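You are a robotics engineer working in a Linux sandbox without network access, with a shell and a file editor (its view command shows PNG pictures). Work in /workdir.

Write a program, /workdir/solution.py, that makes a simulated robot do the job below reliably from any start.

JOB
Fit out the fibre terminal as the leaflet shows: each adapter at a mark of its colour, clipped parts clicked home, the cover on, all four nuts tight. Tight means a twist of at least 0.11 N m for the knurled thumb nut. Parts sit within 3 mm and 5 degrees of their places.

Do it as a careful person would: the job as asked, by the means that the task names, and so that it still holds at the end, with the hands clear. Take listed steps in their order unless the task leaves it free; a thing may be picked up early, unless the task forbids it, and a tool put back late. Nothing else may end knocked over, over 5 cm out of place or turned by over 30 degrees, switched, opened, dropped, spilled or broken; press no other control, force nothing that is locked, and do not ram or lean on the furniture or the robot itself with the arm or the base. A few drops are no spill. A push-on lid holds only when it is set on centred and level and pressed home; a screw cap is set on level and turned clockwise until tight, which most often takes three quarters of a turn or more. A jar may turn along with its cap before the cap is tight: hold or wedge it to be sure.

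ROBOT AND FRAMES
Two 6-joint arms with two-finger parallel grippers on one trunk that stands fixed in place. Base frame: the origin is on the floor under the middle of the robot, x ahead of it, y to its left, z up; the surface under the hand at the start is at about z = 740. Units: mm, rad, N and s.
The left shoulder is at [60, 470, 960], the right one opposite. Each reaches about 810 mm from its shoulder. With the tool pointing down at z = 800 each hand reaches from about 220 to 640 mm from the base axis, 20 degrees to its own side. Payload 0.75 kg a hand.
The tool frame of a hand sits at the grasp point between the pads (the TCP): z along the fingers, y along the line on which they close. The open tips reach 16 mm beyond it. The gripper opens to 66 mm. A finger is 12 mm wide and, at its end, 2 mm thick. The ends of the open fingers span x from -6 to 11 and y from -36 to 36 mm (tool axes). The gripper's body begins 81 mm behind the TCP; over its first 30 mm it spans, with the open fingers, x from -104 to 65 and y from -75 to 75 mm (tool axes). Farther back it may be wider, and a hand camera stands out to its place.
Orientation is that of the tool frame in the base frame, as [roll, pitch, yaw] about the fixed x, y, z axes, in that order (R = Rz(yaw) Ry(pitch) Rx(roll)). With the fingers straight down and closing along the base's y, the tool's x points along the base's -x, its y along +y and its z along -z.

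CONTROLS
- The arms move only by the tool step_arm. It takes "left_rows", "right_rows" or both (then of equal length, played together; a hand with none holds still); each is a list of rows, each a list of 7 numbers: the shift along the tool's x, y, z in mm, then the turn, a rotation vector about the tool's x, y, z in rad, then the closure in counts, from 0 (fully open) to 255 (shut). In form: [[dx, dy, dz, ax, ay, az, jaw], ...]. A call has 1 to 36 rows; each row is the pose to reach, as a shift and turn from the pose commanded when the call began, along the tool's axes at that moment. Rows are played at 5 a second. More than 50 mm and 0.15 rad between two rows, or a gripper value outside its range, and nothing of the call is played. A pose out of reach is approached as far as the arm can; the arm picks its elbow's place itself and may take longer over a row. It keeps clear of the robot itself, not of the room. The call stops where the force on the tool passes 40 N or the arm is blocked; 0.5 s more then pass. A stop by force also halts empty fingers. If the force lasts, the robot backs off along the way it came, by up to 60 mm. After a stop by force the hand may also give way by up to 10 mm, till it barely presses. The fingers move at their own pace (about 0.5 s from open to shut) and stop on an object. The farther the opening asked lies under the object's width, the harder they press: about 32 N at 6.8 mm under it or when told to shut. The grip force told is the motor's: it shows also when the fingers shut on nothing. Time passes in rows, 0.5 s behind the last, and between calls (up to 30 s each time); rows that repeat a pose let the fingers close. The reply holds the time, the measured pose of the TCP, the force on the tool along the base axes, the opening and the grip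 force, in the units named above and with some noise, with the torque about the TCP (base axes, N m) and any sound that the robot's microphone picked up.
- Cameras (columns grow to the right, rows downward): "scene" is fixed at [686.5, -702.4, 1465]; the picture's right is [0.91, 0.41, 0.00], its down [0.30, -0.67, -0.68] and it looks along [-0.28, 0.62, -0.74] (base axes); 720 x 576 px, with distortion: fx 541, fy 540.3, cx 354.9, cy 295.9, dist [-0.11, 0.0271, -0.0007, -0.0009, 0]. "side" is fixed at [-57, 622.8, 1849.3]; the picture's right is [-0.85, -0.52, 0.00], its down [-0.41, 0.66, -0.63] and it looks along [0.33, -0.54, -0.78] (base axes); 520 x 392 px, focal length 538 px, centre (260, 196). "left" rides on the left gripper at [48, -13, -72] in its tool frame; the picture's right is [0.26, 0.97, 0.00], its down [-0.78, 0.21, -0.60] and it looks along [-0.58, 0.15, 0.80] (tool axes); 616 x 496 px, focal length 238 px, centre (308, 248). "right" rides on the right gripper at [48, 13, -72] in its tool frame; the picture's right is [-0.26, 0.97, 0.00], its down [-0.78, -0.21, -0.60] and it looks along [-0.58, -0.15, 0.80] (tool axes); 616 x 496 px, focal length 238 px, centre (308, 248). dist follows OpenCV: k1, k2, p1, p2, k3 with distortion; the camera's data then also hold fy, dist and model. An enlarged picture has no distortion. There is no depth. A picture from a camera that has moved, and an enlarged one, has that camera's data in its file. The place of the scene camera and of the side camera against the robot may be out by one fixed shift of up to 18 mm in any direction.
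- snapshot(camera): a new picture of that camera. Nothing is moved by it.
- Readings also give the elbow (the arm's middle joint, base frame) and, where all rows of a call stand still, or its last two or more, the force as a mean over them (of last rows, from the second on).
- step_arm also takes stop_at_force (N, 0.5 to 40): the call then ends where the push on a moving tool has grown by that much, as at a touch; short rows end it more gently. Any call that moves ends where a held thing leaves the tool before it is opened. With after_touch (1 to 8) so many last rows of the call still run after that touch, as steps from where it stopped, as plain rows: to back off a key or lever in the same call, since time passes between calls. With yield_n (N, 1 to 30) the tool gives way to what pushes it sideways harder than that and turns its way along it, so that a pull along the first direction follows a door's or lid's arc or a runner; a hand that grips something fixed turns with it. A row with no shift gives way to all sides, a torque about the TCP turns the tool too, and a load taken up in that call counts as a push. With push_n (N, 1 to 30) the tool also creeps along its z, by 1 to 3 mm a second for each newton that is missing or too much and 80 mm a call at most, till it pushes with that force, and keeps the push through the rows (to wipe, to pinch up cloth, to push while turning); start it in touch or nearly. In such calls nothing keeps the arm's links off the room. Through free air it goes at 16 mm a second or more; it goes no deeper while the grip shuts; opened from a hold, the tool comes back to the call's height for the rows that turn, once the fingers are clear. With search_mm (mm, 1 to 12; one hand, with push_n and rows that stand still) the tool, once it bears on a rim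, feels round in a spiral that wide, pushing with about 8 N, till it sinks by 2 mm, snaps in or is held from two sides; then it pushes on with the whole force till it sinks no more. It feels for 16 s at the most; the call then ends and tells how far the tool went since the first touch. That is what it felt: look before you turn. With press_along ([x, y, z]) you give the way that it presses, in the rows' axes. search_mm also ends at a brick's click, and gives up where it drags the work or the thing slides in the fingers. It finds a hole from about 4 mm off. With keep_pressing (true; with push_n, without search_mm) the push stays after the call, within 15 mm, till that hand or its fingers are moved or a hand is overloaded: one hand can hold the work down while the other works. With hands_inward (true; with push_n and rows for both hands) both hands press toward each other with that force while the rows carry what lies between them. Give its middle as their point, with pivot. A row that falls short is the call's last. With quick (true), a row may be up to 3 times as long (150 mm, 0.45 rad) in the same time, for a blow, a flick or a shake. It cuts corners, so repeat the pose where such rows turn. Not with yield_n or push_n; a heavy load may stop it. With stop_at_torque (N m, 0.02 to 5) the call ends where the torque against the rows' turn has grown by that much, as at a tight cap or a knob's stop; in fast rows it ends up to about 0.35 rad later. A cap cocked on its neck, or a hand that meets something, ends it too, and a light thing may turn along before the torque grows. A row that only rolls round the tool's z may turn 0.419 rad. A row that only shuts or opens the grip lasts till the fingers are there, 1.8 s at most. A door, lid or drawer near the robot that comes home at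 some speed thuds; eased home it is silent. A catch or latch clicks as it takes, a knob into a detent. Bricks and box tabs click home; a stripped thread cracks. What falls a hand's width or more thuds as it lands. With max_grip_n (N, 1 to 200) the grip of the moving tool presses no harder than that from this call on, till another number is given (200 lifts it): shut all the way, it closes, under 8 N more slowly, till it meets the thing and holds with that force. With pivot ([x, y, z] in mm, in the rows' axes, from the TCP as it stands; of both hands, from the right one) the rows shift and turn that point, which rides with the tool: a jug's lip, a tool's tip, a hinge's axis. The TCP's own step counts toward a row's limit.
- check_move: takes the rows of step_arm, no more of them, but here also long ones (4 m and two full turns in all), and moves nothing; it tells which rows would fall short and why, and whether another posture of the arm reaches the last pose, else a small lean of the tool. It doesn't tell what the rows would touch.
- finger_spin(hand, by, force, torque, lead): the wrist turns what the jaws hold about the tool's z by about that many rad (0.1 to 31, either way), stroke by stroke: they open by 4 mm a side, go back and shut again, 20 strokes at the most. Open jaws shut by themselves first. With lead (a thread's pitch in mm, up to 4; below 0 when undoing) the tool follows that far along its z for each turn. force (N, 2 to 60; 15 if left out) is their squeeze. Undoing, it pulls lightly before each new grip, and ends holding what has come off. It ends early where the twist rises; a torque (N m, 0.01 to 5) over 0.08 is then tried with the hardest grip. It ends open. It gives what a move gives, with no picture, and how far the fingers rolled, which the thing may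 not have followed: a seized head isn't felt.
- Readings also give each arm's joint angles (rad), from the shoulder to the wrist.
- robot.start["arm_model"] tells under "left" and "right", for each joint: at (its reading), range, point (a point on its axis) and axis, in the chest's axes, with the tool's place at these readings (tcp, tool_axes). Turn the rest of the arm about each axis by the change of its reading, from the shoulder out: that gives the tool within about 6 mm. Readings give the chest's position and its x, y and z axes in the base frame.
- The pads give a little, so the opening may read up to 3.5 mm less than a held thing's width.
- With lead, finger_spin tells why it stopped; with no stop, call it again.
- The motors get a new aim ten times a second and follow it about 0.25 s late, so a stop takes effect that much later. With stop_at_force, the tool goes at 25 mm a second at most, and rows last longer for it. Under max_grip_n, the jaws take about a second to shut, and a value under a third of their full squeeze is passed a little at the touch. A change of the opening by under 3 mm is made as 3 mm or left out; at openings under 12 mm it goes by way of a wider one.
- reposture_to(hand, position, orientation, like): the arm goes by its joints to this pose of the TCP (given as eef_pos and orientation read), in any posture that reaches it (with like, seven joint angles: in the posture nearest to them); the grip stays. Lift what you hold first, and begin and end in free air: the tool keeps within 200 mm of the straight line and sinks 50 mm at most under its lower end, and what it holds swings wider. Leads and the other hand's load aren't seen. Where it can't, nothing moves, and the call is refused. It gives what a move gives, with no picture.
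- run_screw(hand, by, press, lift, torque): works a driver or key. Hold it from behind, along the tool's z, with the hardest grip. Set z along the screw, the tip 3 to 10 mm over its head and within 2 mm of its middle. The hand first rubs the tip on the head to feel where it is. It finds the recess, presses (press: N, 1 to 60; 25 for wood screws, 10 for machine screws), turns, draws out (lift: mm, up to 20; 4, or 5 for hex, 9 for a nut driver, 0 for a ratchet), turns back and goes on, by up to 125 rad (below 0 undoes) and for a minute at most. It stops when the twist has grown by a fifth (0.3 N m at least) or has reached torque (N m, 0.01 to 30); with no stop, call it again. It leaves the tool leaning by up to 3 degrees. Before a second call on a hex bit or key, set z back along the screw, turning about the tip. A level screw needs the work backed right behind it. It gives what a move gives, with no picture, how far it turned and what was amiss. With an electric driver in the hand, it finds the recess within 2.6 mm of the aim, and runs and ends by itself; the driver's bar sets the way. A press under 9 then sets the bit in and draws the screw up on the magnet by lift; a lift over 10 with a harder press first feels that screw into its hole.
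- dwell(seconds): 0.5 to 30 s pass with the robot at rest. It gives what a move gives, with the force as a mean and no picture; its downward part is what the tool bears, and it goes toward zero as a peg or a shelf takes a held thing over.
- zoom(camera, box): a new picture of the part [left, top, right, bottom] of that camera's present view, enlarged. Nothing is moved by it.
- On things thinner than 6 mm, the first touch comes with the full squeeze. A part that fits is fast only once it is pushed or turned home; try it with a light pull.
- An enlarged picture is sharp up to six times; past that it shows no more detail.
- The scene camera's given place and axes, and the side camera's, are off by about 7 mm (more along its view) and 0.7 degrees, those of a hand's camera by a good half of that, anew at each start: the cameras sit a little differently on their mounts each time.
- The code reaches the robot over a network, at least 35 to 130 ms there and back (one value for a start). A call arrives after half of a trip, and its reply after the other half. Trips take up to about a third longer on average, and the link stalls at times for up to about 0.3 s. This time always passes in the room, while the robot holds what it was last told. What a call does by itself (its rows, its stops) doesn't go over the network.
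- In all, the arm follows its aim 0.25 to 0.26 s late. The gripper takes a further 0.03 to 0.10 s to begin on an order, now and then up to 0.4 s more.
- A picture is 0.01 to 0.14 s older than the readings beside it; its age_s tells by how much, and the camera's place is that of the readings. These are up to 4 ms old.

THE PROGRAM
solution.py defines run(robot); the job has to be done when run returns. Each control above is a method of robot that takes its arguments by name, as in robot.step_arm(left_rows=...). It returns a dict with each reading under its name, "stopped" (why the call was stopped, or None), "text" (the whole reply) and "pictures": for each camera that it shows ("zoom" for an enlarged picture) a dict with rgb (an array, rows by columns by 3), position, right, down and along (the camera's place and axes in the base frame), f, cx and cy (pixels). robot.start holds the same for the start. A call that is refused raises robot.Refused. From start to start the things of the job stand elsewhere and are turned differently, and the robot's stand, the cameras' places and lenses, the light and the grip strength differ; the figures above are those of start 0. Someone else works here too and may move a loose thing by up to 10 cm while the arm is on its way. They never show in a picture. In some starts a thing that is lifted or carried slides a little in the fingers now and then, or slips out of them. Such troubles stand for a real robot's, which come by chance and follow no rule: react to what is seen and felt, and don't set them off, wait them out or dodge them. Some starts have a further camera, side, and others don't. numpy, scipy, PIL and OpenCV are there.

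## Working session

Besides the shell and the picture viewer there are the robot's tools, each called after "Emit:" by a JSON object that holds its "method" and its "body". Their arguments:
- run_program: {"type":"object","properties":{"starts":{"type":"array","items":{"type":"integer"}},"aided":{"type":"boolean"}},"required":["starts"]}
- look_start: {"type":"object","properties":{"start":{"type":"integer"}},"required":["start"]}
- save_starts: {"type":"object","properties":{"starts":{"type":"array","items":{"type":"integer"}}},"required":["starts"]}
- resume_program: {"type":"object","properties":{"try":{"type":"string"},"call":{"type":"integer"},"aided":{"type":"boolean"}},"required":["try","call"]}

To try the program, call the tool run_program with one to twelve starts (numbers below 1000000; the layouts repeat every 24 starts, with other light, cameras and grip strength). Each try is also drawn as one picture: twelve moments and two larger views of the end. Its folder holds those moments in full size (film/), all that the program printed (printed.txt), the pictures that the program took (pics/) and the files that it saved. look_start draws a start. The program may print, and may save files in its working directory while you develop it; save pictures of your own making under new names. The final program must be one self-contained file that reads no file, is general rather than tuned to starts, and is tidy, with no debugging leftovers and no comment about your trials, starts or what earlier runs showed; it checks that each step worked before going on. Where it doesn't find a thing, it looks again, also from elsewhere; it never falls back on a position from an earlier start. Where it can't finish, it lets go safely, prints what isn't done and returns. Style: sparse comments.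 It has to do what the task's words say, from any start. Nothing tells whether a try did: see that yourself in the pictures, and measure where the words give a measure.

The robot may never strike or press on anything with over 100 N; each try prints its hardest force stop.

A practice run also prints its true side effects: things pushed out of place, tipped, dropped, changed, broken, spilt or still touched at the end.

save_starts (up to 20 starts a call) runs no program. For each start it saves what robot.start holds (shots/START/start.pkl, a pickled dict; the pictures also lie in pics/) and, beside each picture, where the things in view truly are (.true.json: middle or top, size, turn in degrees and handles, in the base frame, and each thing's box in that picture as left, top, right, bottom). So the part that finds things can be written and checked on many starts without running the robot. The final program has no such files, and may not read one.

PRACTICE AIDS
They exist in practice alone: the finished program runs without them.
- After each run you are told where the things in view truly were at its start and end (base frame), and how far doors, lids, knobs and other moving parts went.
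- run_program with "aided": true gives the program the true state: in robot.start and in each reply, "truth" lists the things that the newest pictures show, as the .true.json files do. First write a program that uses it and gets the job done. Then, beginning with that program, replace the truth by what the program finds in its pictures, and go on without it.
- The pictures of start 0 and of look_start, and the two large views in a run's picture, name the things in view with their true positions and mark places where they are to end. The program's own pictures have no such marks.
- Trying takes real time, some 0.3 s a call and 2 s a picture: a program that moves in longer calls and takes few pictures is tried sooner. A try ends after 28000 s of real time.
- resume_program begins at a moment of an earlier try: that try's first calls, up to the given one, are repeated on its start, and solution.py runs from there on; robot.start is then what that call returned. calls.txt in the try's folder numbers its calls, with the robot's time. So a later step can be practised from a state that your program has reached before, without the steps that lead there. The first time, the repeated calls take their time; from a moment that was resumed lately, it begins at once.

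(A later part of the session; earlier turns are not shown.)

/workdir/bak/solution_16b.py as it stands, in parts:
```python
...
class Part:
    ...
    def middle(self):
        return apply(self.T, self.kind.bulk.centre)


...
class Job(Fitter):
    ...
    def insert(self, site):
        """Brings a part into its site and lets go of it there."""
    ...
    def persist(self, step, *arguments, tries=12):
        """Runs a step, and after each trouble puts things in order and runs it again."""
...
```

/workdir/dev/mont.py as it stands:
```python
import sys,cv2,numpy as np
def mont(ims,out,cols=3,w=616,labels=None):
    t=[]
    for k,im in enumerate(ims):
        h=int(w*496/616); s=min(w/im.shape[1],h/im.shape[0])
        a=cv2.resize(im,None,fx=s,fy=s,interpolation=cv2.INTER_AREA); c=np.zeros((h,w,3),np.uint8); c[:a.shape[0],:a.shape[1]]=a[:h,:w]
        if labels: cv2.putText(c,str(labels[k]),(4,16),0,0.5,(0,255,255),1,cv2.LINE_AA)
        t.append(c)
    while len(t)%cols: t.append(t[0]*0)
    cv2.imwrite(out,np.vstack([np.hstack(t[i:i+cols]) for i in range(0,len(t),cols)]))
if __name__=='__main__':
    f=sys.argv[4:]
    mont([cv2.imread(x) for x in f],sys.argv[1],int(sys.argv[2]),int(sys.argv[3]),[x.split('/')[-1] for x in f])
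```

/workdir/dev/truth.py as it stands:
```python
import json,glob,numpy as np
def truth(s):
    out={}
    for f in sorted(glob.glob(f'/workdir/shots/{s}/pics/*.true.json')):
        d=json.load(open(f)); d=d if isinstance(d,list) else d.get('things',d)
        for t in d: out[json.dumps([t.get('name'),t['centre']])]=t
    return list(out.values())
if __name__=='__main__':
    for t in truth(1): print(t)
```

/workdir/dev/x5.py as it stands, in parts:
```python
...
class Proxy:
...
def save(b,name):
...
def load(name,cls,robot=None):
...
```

View /tmp/chk.png

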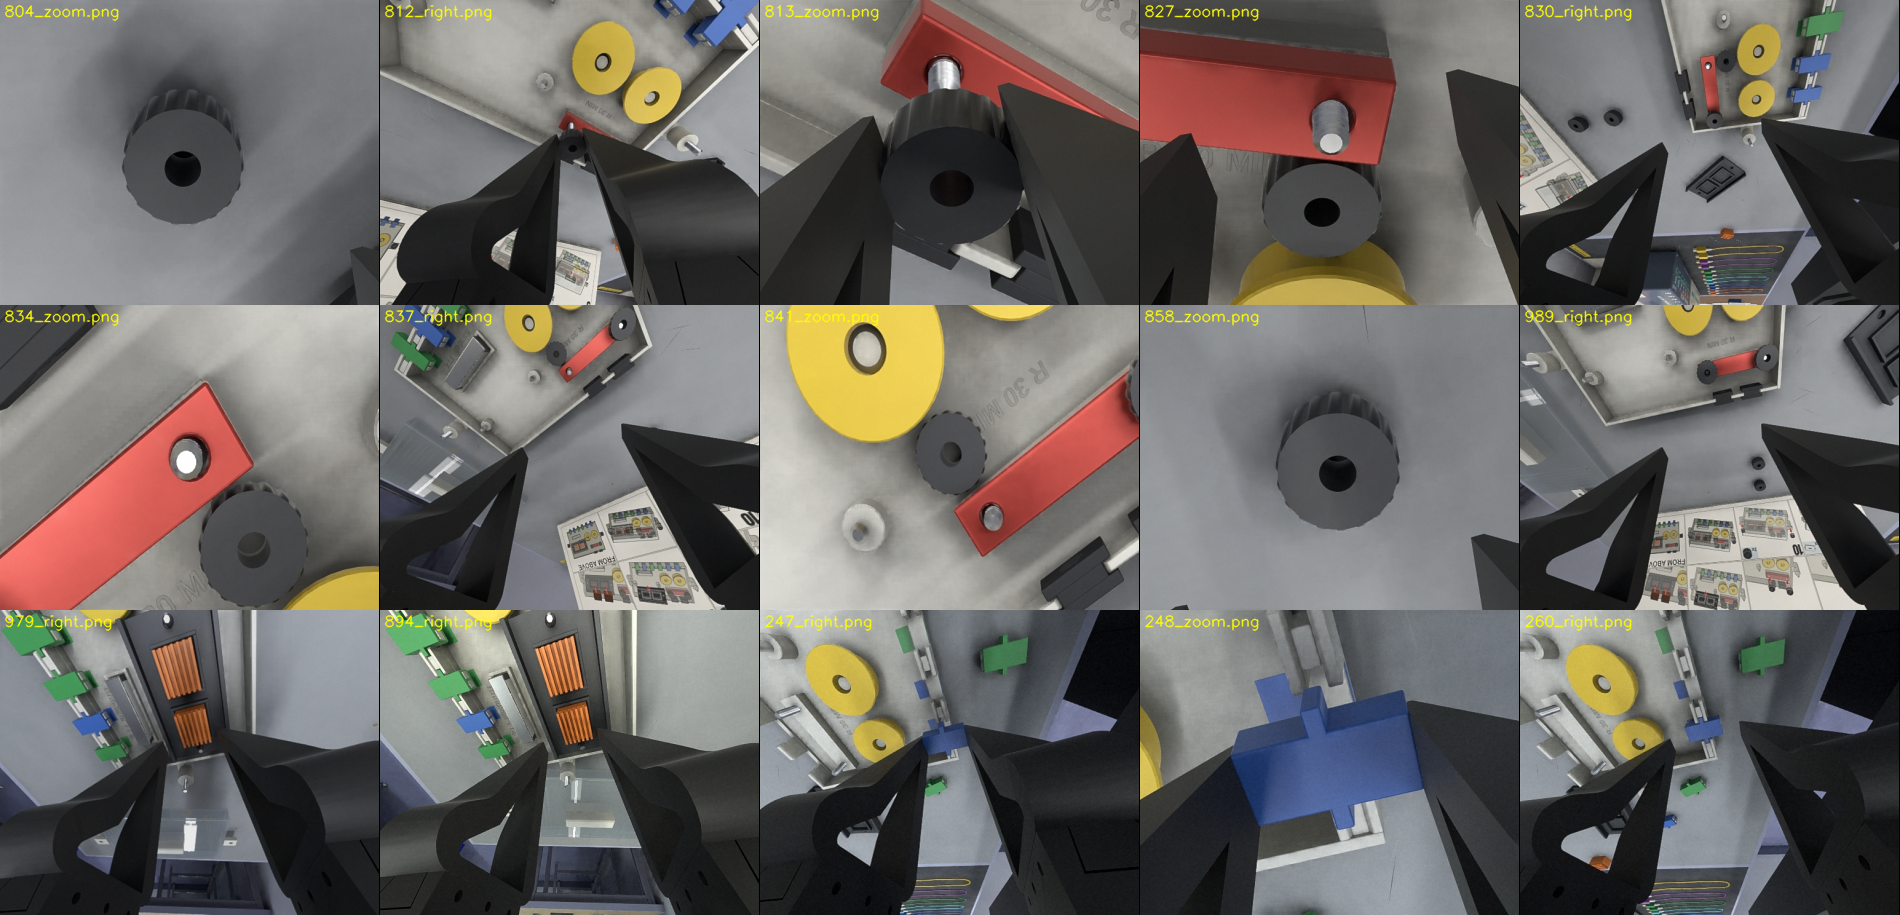

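Emit:
{"method": "run_program", "body": {"starts": [111,112,113,114,115,116,117,118,119,120]}}

```text
start 111: the program ran to its end; ended at 2539 s after 1317 calls; force stops 0; side effects: none; picture: runs/053_start111/film.png
truly, at the start (base frame, mm): terminal shell middle [451.0, -48.0, 764.0], turned -89.0 degrees; cable clamp middle [351.0, 162.0, 744.0], turned 99.0 degrees; splice deck middle [432.0, 160.0, 745.0], turned -73.0 degrees; clear terminal cover middle [398.0, -315.0, 757.0], turned 0.0 degrees; blue adapter middle [319.0, 235.0, 745.0], turned 26.0 degrees; blue adapter middle [291.0, 8.0, 745.0], turned 165.0 degrees; green adapter middle [306.0, 66.0, 745.0], turned 72.0 degrees; green adapter middle [374.0, -209.0, 745.0], turned -6.0 degrees; blue adapter middle [328.0, -69.0, 745.0], turned 3.0 degrees; green adapter middle [342.0, 6.0, 745.0], turned 90.0 degrees; cable grommet middle [612.0, -215.0, 746.0], turned -104.0 degrees; cable grommet middle [309.0, -151.0, 746.0], turned 87.0 degrees; fibre spool middle [626.0, 64.0, 748.0], turned 153.0 degrees; fibre spool middle [432.0, 279.0, 748.0], turned 106.0 degrees; splitter module middle [691.0, 170.0, 746.0], turned -25.0 degrees; knurled thumb nut middle [557.0, 11.0, 747.0], turned -118.0 degrees
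truly, at the end (base frame, mm): terminal shell middle [392.0, -99.0, 764.0], turned -28.0 degrees; cable clamp middle [359.0, -39.0, 756.0], turned -28.0 degrees; splice deck middle [440.0, -103.0, 761.0], turned 152.0 degrees; clear terminal cover middle [392.0, -99.0, 779.0], turned -28.0 degrees; blue adapter middle [400.0, -176.0, 757.0], turned 152.0 degrees; blue adapter middle [298.0, -121.0, 757.0], turned -28.0 degrees; green adapter middle [375.0, -162.0, 757.0], turned 152.0 degrees; green adapter middle [349.0, -148.0, 757.0], turned 152.0 degrees; blue adapter middle [323.0, -135.0, 757.0], turned 152.0 degrees; green adapter middle [425.0, -190.0, 757.0], turned -28.0 degrees; cable grommet middle [386.0, -21.0, 754.0], turned 151.0 degrees; cable grommet middle [360.0, -7.0, 754.0], turned 151.0 degrees; fibre spool middle [325.0, -75.0, 753.0], turned -101.0 degrees; fibre spool middle [364.0, -96.0, 753.0], turned 141.0 degrees; splitter module middle [418.0, -147.0, 752.0], turned 152.0 degrees; knurled thumb nut middle [382.0, -51.0, 767.0], turned -117.0 degrees
Trying again: the splitter does not click, so it is upside down
The terminal is fitted out.

start 112: the program ran to its end; ended at 2100 s after 1036 calls; force stops 0; side effects: tb grommet1 on the floor; picture: runs/053_start112/film.png
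truly, at the start (base frame, mm): terminal shell middle [419.0, -100.0, 764.0], turned -91.0 degrees; cable clamp middle [329.0, 245.0, 744.0], turned -92.0 degrees; splice deck middle [396.0, 135.0, 745.0], turned -80.0 degrees; clear terminal cover middle [415.0, -334.0, 757.0], turned 4.0 degrees; blue adapter middle [318.0, 84.0, 745.0], turned -106.0 degrees; blue adapter middle [267.0, -113.0, 745.0], turned 62.0 degrees; green adapter middle [248.0, 105.0, 745.0], turned -53.0 degrees; green adapter middle [317.0, -80.0, 745.0], turned -164.0 degrees; blue adapter middle [253.0, -199.0, 745.0], turned -27.0 degrees; green adapter middle [310.0, 0.0, 745.0], turned -124.0 degrees; cable grommet middle [251.0, -322.0, 746.0], turned 104.0 degrees; cable grommet middle [315.0, -206.0, 746.0], turned 180.0 degrees; fibre spool middle [512.0, 269.0, 748.0], turned 172.0 degrees; fibre spool middle [269.0, 208.0, 748.0], turned -86.0 degrees; splitter module middle [222.0, 220.0, 746.0], turned 84.0 degrees; knurled thumb nut middle [490.0, 102.0, 747.0], turned -60.0 degrees
truly, at the end (base frame, mm): terminal shell middle [387.0, -140.0, 764.0], turned -67.0 degrees; cable clamp middle [329.0, 245.0, 744.0], turned -92.0 degrees; splice deck middle [396.0, 135.0, 745.0], turned -80.0 degrees; clear terminal cover middle [415.0, -334.0, 757.0], turned 4.0 degrees; blue adapter middle [345.0, -204.0, 757.0], turned 113.0 degrees; blue adapter middle [300.0, -97.0, 757.0], turned 113.0 degrees; green adapter middle [356.0, -231.0, 756.0], turned -67.0 degrees; green adapter middle [334.0, -177.0, 758.0], turned 113.0 degrees; blue adapter middle [311.0, -124.0, 756.0], turned 113.0 degrees; green adapter middle [322.0, -151.0, 757.0], turned -67.0 degrees; cable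 grommet middle [420.0, -48.0, 754.0], turned 112.0 degrees; cable grommet middle [550.0, -853.0, 6.0], turned 4.0 degrees; fibre spool middle [367.0, -119.0, 753.0], turned -81.0 degrees; fibre spool middle [351.0, -79.0, 753.0], turned 53.0 degrees; splitter module middle [378.0, -193.0, 752.0], turned -67.0 degrees; knurled thumb nut middle [490.0, 102.0, 747.0], turned -60.0 degrees
Trying again: the splitter is not where it should be
Trying again: the grommet is not where it should be
Trying again: the grommet is not where it should be
Trying again: the grommet is not where it should be
Trying again: the grommet is not where it should be
Trying again: the grommet is not where it should be
Trying again: the grommet is not where it should be
Trying again: the grommet is not where it should be
Trying again: the grommet is not where it should be
Trying again: the grommet is not where it should be
Trying again: the grommet is not where it should be
Trying again: the grommet is not where it should be
Trying again: the grommet is not where it should be
Stopped: the grommet is not where it should be
Not done: grommet, clamp, nut, nut, deck, holder, holder, cover, nut, nut

start 113: the program ran to its end; ended at 2230 s after 1201 calls; force stops 1, the hardest at 40 N; side effects: none; picture: runs/053_start113/film.png
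truly, at the start (base frame, mm): terminal shell middle [410.0, -120.0, 764.0], turned -90.0 degrees; cable clamp middle [263.0, 225.0, 744.0], turned 54.0 degrees; splice deck middle [491.0, 125.0, 745.0], turned 176.0 degrees; clear terminal cover middle [478.0, -384.0, 757.0], turned -1.0 degrees; blue adapter middle [305.0, 49.0, 745.0], turned 48.0 degrees; blue adapter middle [284.0, -207.0, 745.0], turned -99.0 degrees; green adapter middle [235.0, -66.0, 745.0], turned 143.0 degrees; green adapter middle [376.0, -270.0, 745.0], turned 16.0 degrees; blue adapter middle [237.0, -230.0, 745.0], turned 132.0 degrees; green adapter middle [294.0, -54.0, 745.0], turned 130.0 degrees; cable grommet middle [223.0, -140.0, 746.0], turned 177.0 degrees; cable grommet middle [313.0, -333.0, 746.0], turned -50.0 degrees; fibre spool middle [368.0, 186.0, 748.0], turned -8.0 degrees; fibre spool middle [294.0, 106.0, 748.0], turned 4.0 degrees; splitter module middle [684.0, 135.0, 746.0], turned 93.0 degrees; knurled thumb nut middle [555.0, -18.0, 747.0], turned -98.0 degrees
truly, at the end (base frame, mm): terminal shell middle [408.0, -159.0, 764.0], turned -35.0 degrees; cable clamp middle [383.0, -96.0, 756.0], turned 144.0 degrees; splice deck middle [455.0, -168.0, 761.0], turned -36.0 degrees; clear terminal cover middle [407.0, -159.0, 779.0], turned -36.0 degrees; blue adapter middle [336.0, -186.0, 757.0], turned 145.0 degrees; blue adapter middle [312.0, -169.0, 757.0], turned -35.0 degrees; green adapter middle [430.0, -253.0, 757.0], turned 145.0 degrees; green adapter middle [359.0, -203.0, 757.0], turned 145.0 degrees; blue adapter middle [407.0, -236.0, 757.0], turned 145.0 degrees; green adapter middle [383.0, -219.0, 757.0], turned -35.0 degrees; cable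 grommet middle [412.0, -81.0, 754.0], turned -36.0 degrees; cable grommet middle [387.0, -64.0, 754.0], turned 144.0 degrees; fibre spool middle [381.0, -152.0, 753.0], turned 42.0 degrees; fibre spool middle [345.0, -127.0, 753.0], turned 95.0 degrees; splitter module middle [428.0, -209.0, 752.0], turned -35.0 degrees; knurled thumb nut middle [317.0, -95.0, 788.0], turned -68.0 degrees
The terminal is fitted out.

start 114: the program ran to its end; ended at 2064 s after 1134 calls; force stops 0; side effects: none; picture: runs/053_start114/film.png
truly, at the start (base frame, mm): terminal shell middle [410.0, 30.0, 764.0], turned -90.0 degrees; cable clamp middle [494.0, 193.0, 744.0], turned 44.0 degrees; splice deck middle [598.0, 370.0, 745.0], turned -49.0 degrees; clear terminal cover middle [469.0, -238.0, 757.0], turned -3.0 degrees; blue adapter middle [266.0, 191.0, 745.0], turned -73.0 degrees; blue adapter middle [262.0, -28.0, 745.0], turned -77.0 degrees; green adapter middle [425.0, 213.0, 745.0], turned 143.0 degrees; green adapter middle [271.0, -231.0, 745.0], turned -52.0 degrees; blue adapter middle [233.0, -132.0, 745.0], turned 177.0 degrees; green adapter middle [253.0, 95.0, 745.0], turned -75.0 degrees; cable grommet middle [295.0, -153.0, 746.0], turned 26.0 degrees; cable grommet middle [307.0, -54.0, 746.0], turned 153.0 degrees; fibre spool middle [496.0, 392.0, 748.0], turned 22.0 degrees; fibre spool middle [338.0, 299.0, 748.0], turned 75.0 degrees; splitter module middle [429.0, 280.0, 746.0], turned 43.0 degrees; knurled thumb nut middle [552.0, 135.0, 747.0], turned -67.0 degrees
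truly, at the end (base frame, mm): terminal shell middle [388.0, 6.0, 764.0], turned -77.0 degrees; cable clamp middle [412.0, 70.0, 756.0], turned 104.0 degrees; splice deck middle [418.0, -32.0, 761.0], turned 103.0 degrees; clear terminal cover middle [389.0, 6.0, 779.0], turned 103.0 degrees; blue adapter middle [316.0, 33.0, 757.0], turned -75.0 degrees; blue adapter middle [310.0, 61.0, 757.0], turned 104.0 degrees; green adapter middle [323.0, 5.0, 757.0], turned 105.0 degrees; green adapter middle [330.0, -23.0, 757.0], turned 103.0 degrees; blue adapter middle [336.0, -51.0, 757.0], turned 103.0 degrees; green adapter middle [344.0, -80.0, 757.0], turned 104.0 degrees; cable grommet middle [436.0, 91.0, 754.0], turned -76.0 degrees; cable grommet middle [443.0, 62.0, 754.0], turned -75.0 degrees; fibre spool middle [373.0, 29.0, 753.0], turned -145.0 degrees; fibre spool middle [362.0, 71.0, 753.0], turned -151.0 degrees; splitter module middle [371.0, -46.0, 752.0], turned -77.0 degrees; knurled thumb nut middle [414.0, -102.0, 788.0], turned 92.0 degrees
Trying again: the cover slipped out of the fingers
Trying again: the cover slipped out of the fingers
The terminal is fitted out.

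start 115: the program ran to its end; ended at 2156 s after 1184 calls; force stops 0; side effects: none; picture: runs/053_start115/film.png
truly, at the start (base frame, mm): terminal shell middle [413.0, -6.0, 764.0], turned -90.0 degrees; cable clamp middle [323.0, 320.0, 744.0], turned -14.0 degrees; splice deck middle [445.0, 213.0, 745.0], turned -102.0 degrees; clear terminal cover middle [462.0, -266.0, 757.0], turned -5.0 degrees; blue adapter middle [279.0, 171.0, 745.0], turned 7.0 degrees; blue adapter middle [351.0, -158.0, 745.0], turned -9.0 degrees; green adapter middle [218.0, 33.0, 745.0], turned 136.0 degrees; green adapter middle [277.0, -120.0, 745.0], turned -59.0 degrees; blue adapter middle [243.0, -212.0, 745.0], turned 139.0 degrees; green adapter middle [287.0, 5.0, 745.0], turned -105.0 degrees; cable grommet middle [272.0, 58.0, 746.0], turned 30.0 degrees; cable grommet middle [287.0, -293.0, 746.0], turned -117.0 degrees; fibre spool middle [538.0, 250.0, 748.0], turned -112.0 degrees; fibre spool middle [349.0, 158.0, 748.0], turned -180.0 degrees; splitter module middle [317.0, 250.0, 746.0], turned -145.0 degrees; knurled thumb nut middle [526.0, 136.0, 747.0], turned -100.0 degrees
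truly, at the end (base frame, mm): terminal shell middle [384.0, 0.0, 764.0], turned -75.0 degrees; cable clamp middle [406.0, 65.0, 756.0], turned 104.0 degrees; splice deck middle [415.0, -38.0, 761.0], turned 105.0 degrees; clear terminal cover middle [385.0, -1.0, 779.0], turned -75.0 degrees; blue adapter middle [312.0, 26.0, 757.0], turned -76.0 degrees; blue adapter middle [304.0, 54.0, 757.0], turned 105.0 degrees; green adapter middle [341.0, -87.0, 757.0], turned -75.0 degrees; green adapter middle [319.0, -2.0, 757.0], turned -75.0 degrees; blue adapter middle [334.0, -59.0, 757.0], turned -75.0 degrees; green adapter middle [326.0, -31.0, 757.0], turned 105.0 degrees; cable grommet middle [430.0, 86.0, 754.0], turned 105.0 degrees; cable grommet middle [438.0, 57.0, 754.0], turned 105.0 degrees; fibre spool middle [368.0, 22.0, 753.0], turned -95.0 degrees; fibre spool middle [357.0, 65.0, 753.0], turned 16.0 degrees; splitter module middle [368.0, -52.0, 752.0], turned -75.0 degrees; knurled thumb nut middle [400.0, 89.0, 767.0], turned -151.0 degrees
Trying again: the splitter does not click, so it is upside down
The terminal is fitted out.

start 116: the program ran to its end; ended at 2384 s after 1254 calls; force stops 0; side effects: none; picture: runs/053_start116/film.png
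truly, at the start (base frame, mm): terminal shell middle [430.0, -72.0, 764.0], turned 89.0 degrees; cable clamp middle [647.0, 193.0, 744.0], turned -59.0 degrees; splice deck middle [449.0, 170.0, 745.0], turned -115.0 degrees; clear terminal cover middle [546.0, -323.0, 757.0], turned -173.0 degrees; blue adapter middle [312.0, 74.0, 745.0], turned 166.0 degrees; blue adapter middle [318.0, -126.0, 745.0], turned -87.0 degrees; green adapter middle [303.0, 1.0, 745.0], turned -89.0 degrees; green adapter middle [369.0, -272.0, 745.0], turned -108.0 degrees; blue adapter middle [323.0, -175.0, 745.0], turned 95.0 degrees; green adapter middle [316.0, -79.0, 745.0], turned 61.0 degrees; cable grommet middle [275.0, -359.0, 746.0], turned 171.0 degrees; cable grommet middle [269.0, -112.0, 746.0], turned 145.0 degrees; fibre spool middle [386.0, 282.0, 748.0], turned -99.0 degrees; fibre spool middle [605.0, 84.0, 748.0], turned 59.0 degrees; splitter module middle [551.0, 212.0, 746.0], turned 51.0 degrees; knurled thumb nut middle [579.0, -9.0, 747.0], turned 141.0 degrees
truly, at the end (base frame, mm): terminal shell middle [400.0, -133.0, 764.0], turned 124.0 degrees; cable clamp middle [401.0, -201.0, 756.0], turned 124.0 degrees; splice deck middle [359.0, -108.0, 761.0], turned 124.0 degrees; clear terminal cover middle [400.0, -133.0, 779.0], turned -56.0 degrees; blue adapter middle [428.0, -61.0, 757.0], turned 124.0 degrees; blue adapter middle [493.0, -157.0, 757.0], turned 124.0 degrees; green adapter middle [412.0, -37.0, 757.0], turned -56.0 degrees; green adapter middle [445.0, -85.0, 757.0], turned -56.0 degrees; blue adapter middle [477.0, -133.0, 757.0], turned -56.0 degrees; green adapter middle [461.0, -109.0, 757.0], turned -56.0 degrees; cable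 grommet middle [369.0, -205.0, 754.0], turned 123.0 degrees; cable grommet middle [386.0, -230.0, 754.0], turned -57.0 degrees; fibre spool middle [423.0, -149.0, 753.0], turned 154.0 degrees; fibre spool middle [448.0, -185.0, 753.0], turned -107.0 degrees; splitter module middle [398.0, -79.0, 752.0], turned -56.0 degrees; knurled thumb nut middle [463.0, -225.0, 788.0], turned -16.0 degrees
The terminal is fitted out.

start 117: the program ran to its end; ended at 2257 s after 1216 calls; force stops 0; side effects: none; picture: runs/053_start117/film.png
truly, at the start (base frame, mm): terminal shell middle [473.0, -89.0, 764.0], turned -95.0 degrees; cable clamp middle [404.0, 247.0, 744.0], turned 19.0 degrees; splice deck middle [521.0, 209.0, 745.0], turned 39.0 degrees; clear terminal cover middle [544.0, -349.0, 757.0], turned 1.0 degrees; blue adapter middle [337.0, 20.0, 745.0], turned -66.0 degrees; blue adapter middle [339.0, -111.0, 745.0], turned -127.0 degrees; green adapter middle [363.0, -43.0, 745.0], turned -70.0 degrees; green adapter middle [294.0, -261.0, 745.0], turned -174.0 degrees; blue adapter middle [355.0, -218.0, 745.0], turned -73.0 degrees; green adapter middle [282.0, -51.0, 745.0], turned -134.0 degrees; cable grommet middle [379.0, -344.0, 746.0], turned 31.0 degrees; cable grommet middle [306.0, -351.0, 746.0], turned -160.0 degrees; fibre spool middle [396.0, 87.0, 748.0], turned 73.0 degrees; fibre spool middle [509.0, 88.0, 748.0], turned -2.0 degrees; splitter module middle [583.0, 77.0, 746.0], turned -100.0 degrees; knurled thumb nut middle [585.0, -24.0, 747.0], turned -122.0 degrees
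truly, at the end (base frame, mm): terminal shell middle [416.0, -205.0, 764.0], turned -171.0 degrees; cable clamp middle [477.0, -234.0, 756.0], turned 9.0 degrees; splice deck middle [375.0, -231.0, 761.0], turned -171.0 degrees; clear terminal cover middle [415.0, -206.0, 779.0], turned 9.0 degrees; blue adapter middle [363.0, -149.0, 757.0], turned 9.0 degrees; blue adapter middle [478.0, -131.0, 757.0], turned -171.0 degrees; green adapter middle [392.0, -145.0, 757.0], turned -171.0 degrees; green adapter middle [420.0, -140.0, 757.0], turned 9.0 degrees; blue adapter middle [449.0, -136.0, 757.0], turned 9.0 degrees; green adapter middle [334.0, -154.0, 757.0], turned 9.0 degrees; cable grommet middle [497.0, -260.0, 754.0], turned 8.0 degrees; cable grommet middle [467.0, -264.0, 754.0], turned -172.0 degrees; fibre spool middle [483.0, -184.0, 753.0], turned -76.0 degrees; fibre spool middle [440.0, -191.0, 753.0], turned 27.0 degrees; splitter module middle [366.0, -183.0, 752.0], turned 9.0 degrees; knurled thumb nut middle [306.0, -222.0, 788.0], turned -169.0 degrees
Trying again: the splitter does not click, so it is upside down
Trying again: the splitter is not where it should be
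The terminal is fitted out.

start 118: the program ran to its end; ended at 2855 s after 1455 calls; force stops 0; side effects: none; picture: runs/053_start118/film.png
truly, at the start (base frame, mm): terminal shell middle [456.0, -184.0, 764.0], turned -92.0 degrees; cable clamp middle [330.0, 35.0, 744.0], turned 116.0 degrees; splice deck middle [485.0, 71.0, 745.0], turned -140.0 degrees; clear terminal cover middle [482.0, -391.0, 757.0], turned -1.0 degrees; blue adapter middle [355.0, -25.0, 745.0], turned -91.0 degrees; blue adapter middle [318.0, -204.0, 745.0], turned -83.0 degrees; green adapter middle [420.0, -13.0, 745.0], turned -60.0 degrees; green adapter middle [319.0, -383.0, 745.0], turned 18.0 degrees; blue adapter middle [323.0, -288.0, 745.0], turned -18.0 degrees; green adapter middle [317.0, -146.0, 745.0], turned 99.0 degrees; cable grommet middle [283.0, 22.0, 746.0], turned 83.0 degrees; cable grommet middle [508.0, -507.0, 746.0], turned -3.0 degrees; fibre spool middle [372.0, 114.0, 748.0], turned 14.0 degrees; fibre spool middle [602.0, 28.0, 748.0], turned -76.0 degrees; splitter module middle [637.0, -66.0, 746.0], turned 96.0 degrees; knurled thumb nut middle [624.0, -137.0, 747.0], turned -75.0 degrees
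truly, at the end (base frame, mm): terminal shell middle [420.0, -195.0, 764.0], turned -74.0 degrees; cable clamp middle [441.0, -130.0, 756.0], turned -75.0 degrees; splice deck middle [451.0, -231.0, 761.0], turned 106.0 degrees; clear terminal cover middle [420.0, -195.0, 779.0], turned 106.0 degrees; blue adapter middle [370.0, -254.0, 757.0], turned 106.0 degrees; blue adapter middle [339.0, -142.0, 757.0], turned -74.0 degrees; green adapter middle [355.0, -198.0, 757.0], turned 106.0 degrees; green adapter middle [363.0, -226.0, 757.0], turned -74.0 degrees; blue adapter middle [347.0, -170.0, 757.0], turned 106.0 degrees; green adapter middle [378.0, -282.0, 757.0], turned -74.0 degrees; cable grommet middle [464.0, -107.0, 754.0], turned 105.0 degrees; cable grommet middle [472.0, -136.0, 754.0], turned -76.0 degrees; fibre spool middle [403.0, -172.0, 753.0], turned 34.0 degrees; fibre spool middle [391.0, -130.0, 753.0], turned -13.0 degrees; splitter module middle [404.0, -247.0, 752.0], turned -74.0 degrees; knurled thumb nut middle [450.0, -302.0, 788.0], turned 136.0 degrees
Trying again: the splitter cannot be taken as it lies
Trying again: the splitter cannot be taken as it lies
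Trying again: the splitter cannot be taken as it lies
Trying again: the splitter cannot be taken as it lies
The terminal is fitted out.

start 119: the program ran to its end; ended at 2373 s after 1250 calls; force stops 2, the hardest at 40 N; side effects: none; picture: runs/053_start119/film.png
truly, at the start (base frame, mm): terminal shell middle [410.0, -20.0, 764.0], turned -90.0 degrees; cable clamp middle [300.0, -10.0, 744.0], turned -82.0 degrees; splice deck middle [461.0, 167.0, 745.0], turned -76.0 degrees; clear terminal cover middle [392.0, -265.0, 757.0], turned 3.0 degrees; blue adapter middle [253.0, 120.0, 745.0], turned 148.0 degrees; blue adapter middle [307.0, -76.0, 745.0], turned -5.0 degrees; green adapter middle [251.0, -46.0, 745.0], turned -77.0 degrees; green adapter middle [270.0, -157.0, 745.0], turned 32.0 degrees; blue adapter middle [241.0, -98.0, 745.0], turned -114.0 degrees; green adapter middle [217.0, 32.0, 745.0], turned -98.0 degrees; cable grommet middle [540.0, -64.0, 746.0], turned 19.0 degrees; cable grommet middle [390.0, -373.0, 746.0], turned -172.0 degrees; fibre spool middle [267.0, 267.0, 748.0], turned 14.0 degrees; fibre spool middle [359.0, 299.0, 748.0], turned -145.0 degrees; splitter module middle [508.0, 321.0, 746.0], turned -96.0 degrees; knurled thumb nut middle [514.0, -24.0, 747.0], turned -121.0 degrees
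truly, at the end (base frame, mm): terminal shell middle [392.0, -3.0, 764.0], turned -69.0 degrees; cable clamp middle [407.0, 65.0, 756.0], turned -69.0 degrees; splice deck middle [427.0, -36.0, 761.0], turned 111.0 degrees; clear terminal cover middle [393.0, -2.0, 779.0], turned -69.0 degrees; blue adapter middle [317.0, 15.0, 757.0], turned 111.0 degrees; blue adapter middle [306.0, 42.0, 757.0], turned 112.0 degrees; green adapter middle [338.0, -39.0, 757.0], turned 112.0 degrees; green adapter middle [328.0, -12.0, 757.0], turned 112.0 degrees; blue adapter middle [349.0, -66.0, 757.0], turned 112.0 degrees; green adapter middle [360.0, -93.0, 757.0], turned -68.0 degrees; cable grommet middle [439.0, 61.0, 754.0], turned -68.0 degrees; cable grommet middle [428.0, 89.0, 754.0], turned -68.0 degrees; fibre spool middle [357.0, 59.0, 753.0], turned -10.0 degrees; fibre spool middle [373.0, 18.0, 753.0], turned 177.0 degrees; splitter module middle [382.0, -56.0, 752.0], turned 111.0 degrees; knurled thumb nut middle [397.0, 89.0, 767.0], turned 11.0 degrees
Trying again: the splitter does not click, so it is upside down
The terminal is fitted out.

start 120: the program ran to its end; ended at 2482 s after 1318 calls; force stops 0; side effects: none; picture: runs/053_start120/film.png
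truly, at the start (base frame, mm): terminal shell middle [413.0, -148.0, 764.0], turned 92.0 degrees; cable clamp middle [357.0, 32.0, 744.0], turned -169.0 degrees; splice deck middle [433.0, 235.0, 745.0], turned 56.0 degrees; clear terminal cover middle [436.0, -397.0, 757.0], turned 4.0 degrees; blue adapter middle [275.0, 25.0, 745.0], turned -67.0 degrees; blue adapter middle [223.0, -159.0, 745.0], turned -90.0 degrees; green adapter middle [267.0, -47.0, 745.0], turned 66.0 degrees; green adapter middle [285.0, -246.0, 745.0], turned -165.0 degrees; blue adapter middle [227.0, -246.0, 745.0], turned 3.0 degrees; green adapter middle [227.0, -101.0, 745.0], turned 157.0 degrees; cable grommet middle [232.0, -333.0, 746.0], turned 157.0 degrees; cable grommet middle [271.0, -169.0, 746.0], turned -168.0 degrees; fibre spool middle [388.0, 103.0, 748.0], turned 22.0 degrees; fibre spool middle [342.0, 238.0, 748.0], turned 108.0 degrees; splitter module middle [551.0, 204.0, 746.0], turned -90.0 degrees; knurled thumb nut middle [530.0, 38.0, 747.0], turned 30.0 degrees
truly, at the end (base frame, mm): terminal shell middle [380.0, -171.0, 764.0], turned 91.0 degrees; cable clamp middle [344.0, -228.0, 756.0], turned -89.0 degrees; splice deck middle [359.0, -128.0, 761.0], turned 91.0 degrees; clear terminal cover middle [380.0, -170.0, 779.0], turned 91.0 degrees; blue adapter middle [443.0, -126.0, 757.0], turned 91.0 degrees; blue adapter middle [445.0, -242.0, 757.0], turned 91.0 degrees; green adapter middle [444.0, -155.0, 757.0], turned 91.0 degrees; green adapter middle [444.0, -184.0, 757.0], turned 91.0 degrees; blue adapter middle [445.0, -213.0, 757.0], turned -89.0 degrees; green adapter middle [443.0, -97.0, 757.0], turned -89.0 degrees; cable grommet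 middle [315.0, -214.0, 754.0], turned -89.0 degrees; cable grommet middle [315.0, -244.0, 754.0], turned 90.0 degrees; fibre spool middle [392.0, -241.0, 753.0], turned -169.0 degrees; fibre spool middle [391.0, -197.0, 753.0], turned 8.0 degrees; splitter module middle [409.0, -124.0, 752.0], turned -89.0 degrees; knurled thumb nut middle [382.0, -282.0, 788.0], turned -173.0 degrees
Trying again: the splitter does not click, so it is upside down
Trying again: the splitter is not where it should be
Trying again: the blue adapter is not where it should be
The terminal is fitted out.
```

```bash
cd /workdir/runs/053_start112; ls film; ls pics | grep png | sort -n | awk -F_ '$1>540' | tr '\n' ' '; echo; grep -n reposture calls.txt | tr '\n' ';'; awk '$4!="step_arm" && $1>470 && $1<800' calls.txt | awk '{printf "%s:%s:%s ",$1,$2,substr($4,1,1)}'
```

```text
00_0s.png
01_51s.png
02_113s.png
03_193s.png
04_307s.png
05_480s.png
06_736s.png
07_906s.png
08_1119s.png
09_1381s.png
10_1706s.png
11_2100s.png
546_right.png 547_zoom.png 562_right.png 568_zoom.png 581_zoom.png 586_right.png 587_zoom.png 601_right.png 604_zoom.png 616_zoom.png 623_right.png 624_zoom.png 634_right.png 635_zoom.png 650_right.png 653_zoom.png 668_zoom.png 671_zoom.png 686_zoom.png 688_zoom.png 703_zoom.png 705_zoom.png 706_zoom.png 708_zoom.png 709_zoom.png 711_zoom.png 712_zoom.png 713_zoom.png 715_zoom.png 717_zoom.png 718_zoom.png 719_zoom.png 720_zoom.png 722_zoom.png 723_zoom.png 724_zoom.png 725_zoom.png 727_zoom.png 728_zoom.png 729_zoom.png 731_zoom.png 733_zoom.png 736_zoom.png 737_zoom.png 739_zoom.png 741_zoom.png 742_zoom.png 743_zoom.png 745_zoom.png 746_zoom.png 748_zoom.png 749_zoom.png 751_zoom.png 753_zoom.png 755_zoom.png 756_zoom.png 757_zoom.png 759_zoom.png 764_right.png 766_zoom.png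 767_zoom.png 769_zoom.png 770_zoom.png 773_zoom.png 774_zoom.png 775_zoom.png 777_zoom.png 779_zoom.png 781_zoom.png 782_zoom.png 783_zoom.png 784_zoom.png 786_zoom.png 787_zoom.png 788_zoom.png 790_zoom.png 792_zoom.png 793_zoom.png 795_zoom.png 796_zoom.png 798_zoom.png 808_zoom.png 811_zoom.png 812_zoom.png 813_zoom.png 814_zoom.png 816_zoom.png 817_zoom.png 818_zoom.png 820_zoom.png 822_zoom.png 833_zoom.png 834_zoom.png 836_zoom.png 837_zoom.png 838_zoom.png 840_zoom.png 845_right.png 847_zoom.png 848_zoom.png 850_zoom.png 851_zoom.png 853_zoom.png 854_zoom.png 857_zoom.png 859_zoom.png 860_zoom.png 862_zoom.png 864_zoom.png 865_zoom.png 866_zoom.png 868_zoom.png 869_zoom.png 871_zoom.png 873_zoom.png 874_zoom.png 875_zoom.png 876_zoom.png 878_zoom.png 879_zoom.png 880_zoom.png 881_zoom.png 883_zoom.png 885_zoom.png 886_zoom.png 887_zoom.png 889_zoom.png 891_zoom.png 893_zoom.png 895_zoom.png 897_zoom.png 898_zoom.png 900_zoom.png 901_zoom.png 903_zoom.png 905_zoom.png 907_zoom.png 910_zoom.png 912_zoom.png 914_zoom.png 916_zoom.png 918_zoom.png 920_zoom.png 922_zoom.png 924_zoom.png 928_zoom.png 930_zoom.png 932_zoom.png 934_zoom.png 936_zoom.png 938_zoom.png 940_zoom.png 941_zoom.png 943_zoom.png 945_zoom.png 947_zoom.png 948_zoom.png 950_zoom.png 952_zoom.png 953_zoom.png 957_zoom.png 959_zoom.png 960_zoom.png 961_zoom.png 962_zoom.png 963_zoom.png 965_zoom.png 966_zoom.png 967_zoom.png 968_zoom.png 969_zoom.png 971_zoom.png 972_zoom.png 973_zoom.png 974_zoom.png 976_zoom.png 977_zoom.png 978_zoom.png 979_zoom.png 981_zoom.png 982_zoom.png 983_zoom.png 985_zoom.png 986_zoom.png 987_zoom.png 988_zoom.png 990_zoom.png 992_zoom.png 994_zoom.png 996_zoom.png 998_zoom.png 1001_zoom.png 1003_zoom.png 1005_zoom.png 1007_zoom.png 1009_zoom.png 1011_zoom.png 1013_zoom.png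 1015_zoom.png 1017_zoom.png 1019_zoom.png 1021_zoom.png 1022_zoom.png 1023_zoom.png 1024_zoom.png 1026_zoom.png 1027_zoom.png 1028_zoom.png 1030_zoom.png 1032_zoom.png 1034_zoom.png 1038_zoom.png 1042_zoom.png 1043_zoom.png 1044_zoom.png 1045_zoom.png 1046_zoom.png 1049_zoom.png 1052_zoom.png 1054_zoom.png 1056_zoom.png 1058_zoom.png 1059_zoom.png 1061_zoom.png 1063_zoom.png 1064_zoom.png 1066_zoom.png 1067_zoom.png 1069_zoom.png 1071_zoom.png 1074_zoom.png 1076_zoom.png 1077_zoom.png 1079_zoom.png 1080_zoom.png 1082_zoom.png 1083_zoom.png 1084_zoom.png 1086_zoom.png 1087_zoom.png 1089_zoom.png 1091_zoom.png 1092_zoom.png 1093_zoom.png 1094_zoom.png 1096_zoom.png 1097_zoom.png 1098_zoom.png 1099_zoom.png 1100_zoom.png 1102_zoom.png 
1:1 1.2 s reposture_to;4:4 7.8 s reposture_to;474:980.0:z 485:1007.4:z 492:1025.4:s 493:1025.6:z 508:1048.8:s 513:1062.9:z 526:1092.7:z 531:1101.9:s 532:1102.1:z 545:1122.2:s 548:1128.6:z 560:1153.5:z 567:1169.4:s 568:1169.7:z 577:1184.1:s 578:1184.3:z 593:1203.9:s 596:1210.9:z 610:1249.1:z 613:1257.4:z 628:1288.2:z 630:1293.6:z 644:1321.1:z 646:1325.3:z 647:1325.9:z 649:1330.8:z 650:1331.6:z 652:1336.0:z 653:1337.0:z 654:1338.3:z 656:1341.5:z 658:1345.5:z 659:1346.2:z 660:1347.2:z 661:1349.5:z 663:1355.1:z 664:1357.2:z 665:1360.2:z 666:1363.5:z 668:1369.8:z 669:1370.4:z 670:1371.1:z 672:1374.8:z 674:1377.9:z 676:1381.2:z 677:1382.0:z 679:1389.2:z 681:1393.6:z 682:1394.3:z 683:1395.6:z 685:1400.6:z 686:1401.8:z 688:1404.9:z 689:1406.0:z 691:1412.4:z 693:1415.4:z 695:1421.0:z 696:1422.3:z 697:1423.4:z 699:1430.9:z 704:1439.2:s 706:1444.2:z 707:1444.8:z 709:1450.3:z 710:1451.7:z 712:1455.1:z 713:1456.5:z 714:1457.5:z 716:1460.8:z 718:1463.6:z 720:1467.5:z 721:1469.4:z 722:1472.2:z 723:1477.4:z 725:1484.2:z 726:1485.1:z 727:1486.2:z 729:1493.2:z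 731:1497.9:z 732:1498.5:z 734:1503.4:z 735:1504.2:z 737:1509.5:z 747:1527.5:z 749:1533.2:z 750:1534.0:z 751:1535.2:z 752:1536.4:z 754:1542.2:z 755:1543.3:z 756:1544.8:z 758:1549.0:z 760:1552.5:z 771:1569.5:z 772:1570.1:z 774:1575.9:z 775:1577.0:z 776:1578.5:z 778:1586.6:z 783:1594.7:s 785:1599.9:z 786:1600.5:z 788:1606.2:z 789:1607.3:z 791:1610.5:z 792:1611.6:z 794:1616.2:z 796:1618.8:z 797:1619.4:z 799:1624.7:z 
```

View /workdir/runs/053_start112/film.png

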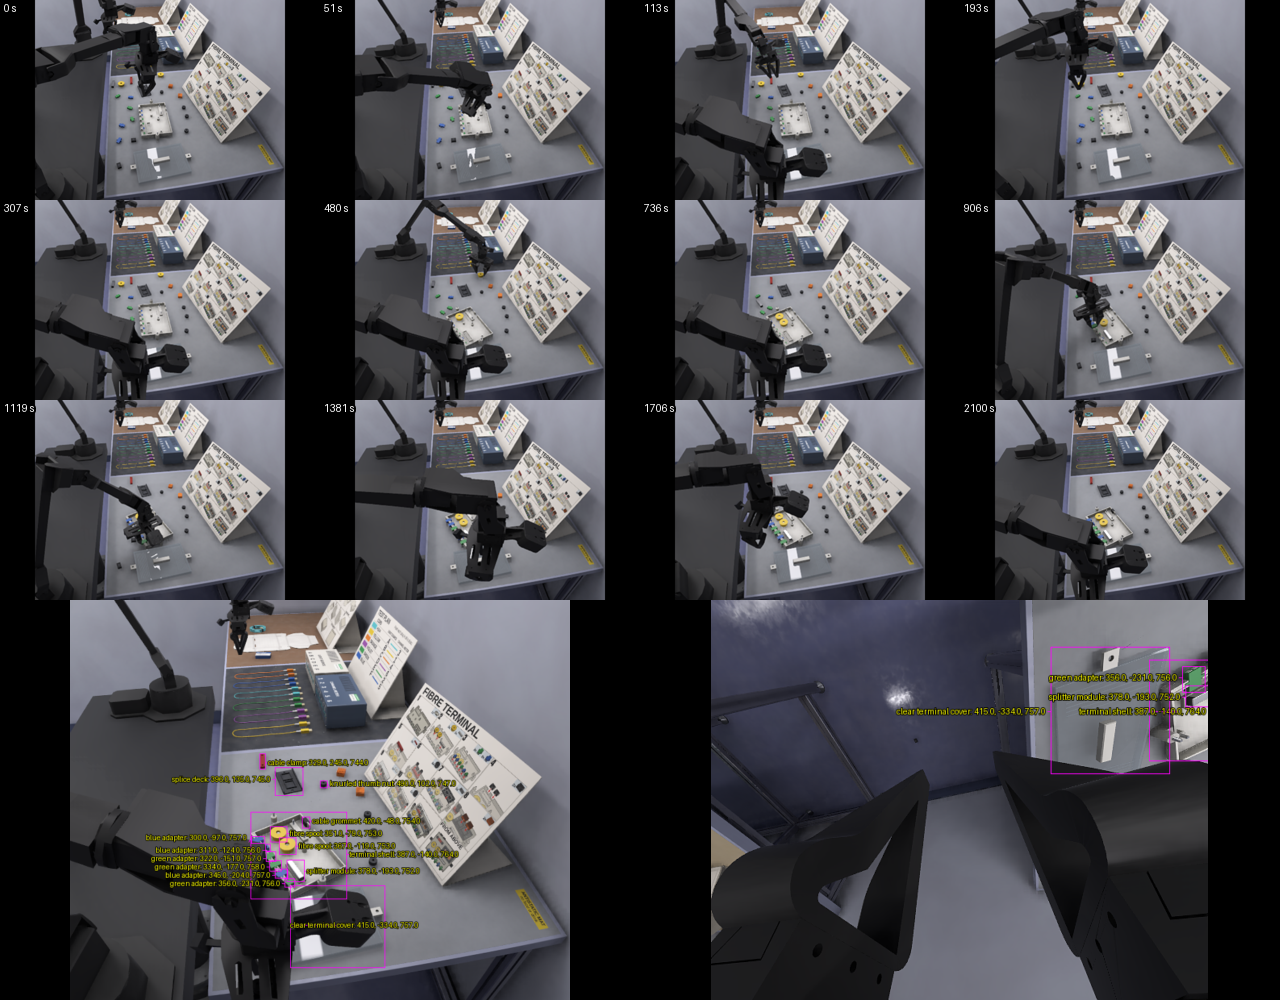

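```bash
cd /workdir/runs/053_start112; P=pics; python3 ../../dev/mont.py /tmp/chk.png 4 420 $P/650_right.png $P/653_zoom.png $P/668_zoom.png $P/671_zoom.png $P/686_zoom.png $P/688_zoom.png $P/703_zoom.png $P/705_zoom.png; for k in 653 668 671 686 688 703 705; do python3 -c "
import json;d=json.load(open('pics/${k}_zoom.json'));print($k,{k:d[k] for k in d if k in('position','along','f')})"; done; sed -n '593,647p' calls.txt | awk '{printf "%s:%s:%s ",$1,$2,substr($4,1,2)}'
```

```text
653 {'position': [351.3, -204.3, 876.5], 'along': [-0.5628, -0.0143, -0.8265], 'f': 1341.0}
668 {'position': [389.9, -215.0, 824.8], 'along': [-0.9397, 0.115, -0.3218], 'f': 1296.8}
671 {'position': [305.4, -185.0, 871.5], 'along': [0.1931, -0.1661, -0.967], 'f': 1357.0}
686 {'position': [512.3, -401.2, 874.8], 'along': [0.5771, -0.2452, -0.779], 'f': 1357.0}
688 {'position': [537.2, -381.0, 878.8], 'along': [0.23, 0.0505, -0.9719], 'f': 1356.4}
703 {'position': [497.2, -422.5, 879.6], 'along': [0.2135, 0.0949, -0.9724], 'f': 1388.3}
705 {'position': [483.2, -450.1, 1030.2], 'along': [0.6154, -0.0396, -0.7872], 'f': 543.8}
593:1203.9:sn 594:1206.4:st 595:1210.8:st 596:1210.9:zo 597:1213.1:st 598:1215.2:st 599:1217.1:st 600:1218.9:st 601:1220.2:st 602:1227.8:st 603:1233.4:st 604:1235.2:st 605:1236.6:st 606:1238.2:st 607:1243.2:st 608:1247.3:st 609:1249.0:st 610:1249.1:zo 611:1255.4:st 612:1257.4:st 613:1257.4:zo 614:1259.6:st 615:1261.6:st 616:1263.5:st 617:1265.3:st 618:1266.7:st 619:1268.0:st 620:1272.5:st 621:1275.7:st 622:1277.7:st 623:1279.1:st 624:1280.5:st 625:1281.9:st 626:1285.5:st 627:1288.1:st 628:1288.2:zo 629:1293.6:st 630:1293.6:zo 631:1295.7:st 632:1297.7:st 633:1299.7:st 634:1301.5:st 635:1302.9:st 636:1307.2:st 637:1309.5:st 638:1311.3:st 639:1312.7:st 640:1314.1:st 641:1315.5:st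 642:1319.1:st 643:1321.0:st 644:1321.1:zo 645:1325.3:st 646:1325.3:zo 647:1325.9:zo 
```

View /tmp/chk.png

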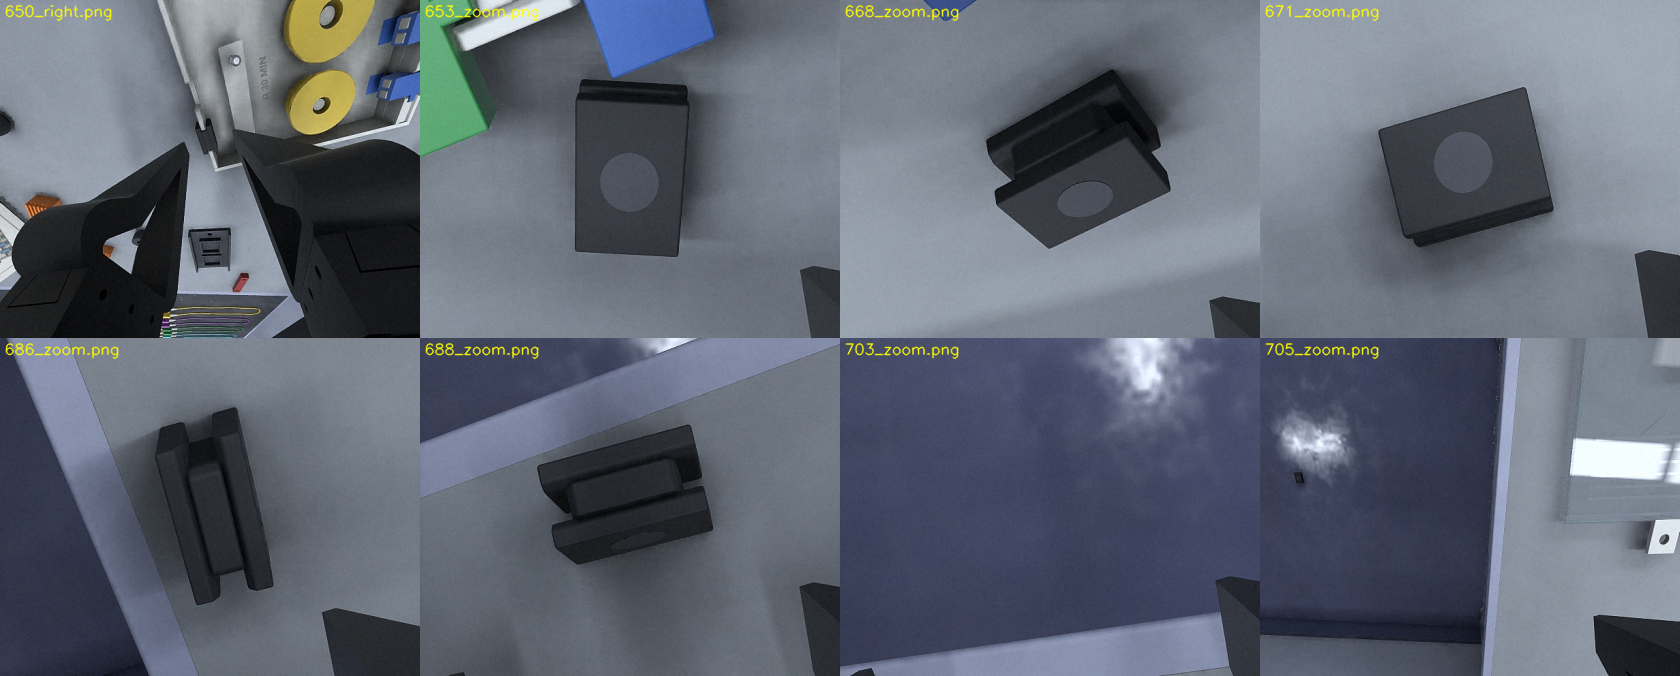

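```bash
cd /workdir; cmp solution.py bak/solution_16b.py && cat > solution.py <<'E'
import sys; sys.path.insert(0,'/workdir/dev')
from x8 import *
def run(robot):
    b=Job(Proxy(robot)); b.persist(b.prepare,tries=2); save(b,'s.pkl')
    for p in b.loose: print(p.kind.name,p.middle.round())
    print('\n'*1500)
E
```

```text
(no output)
```

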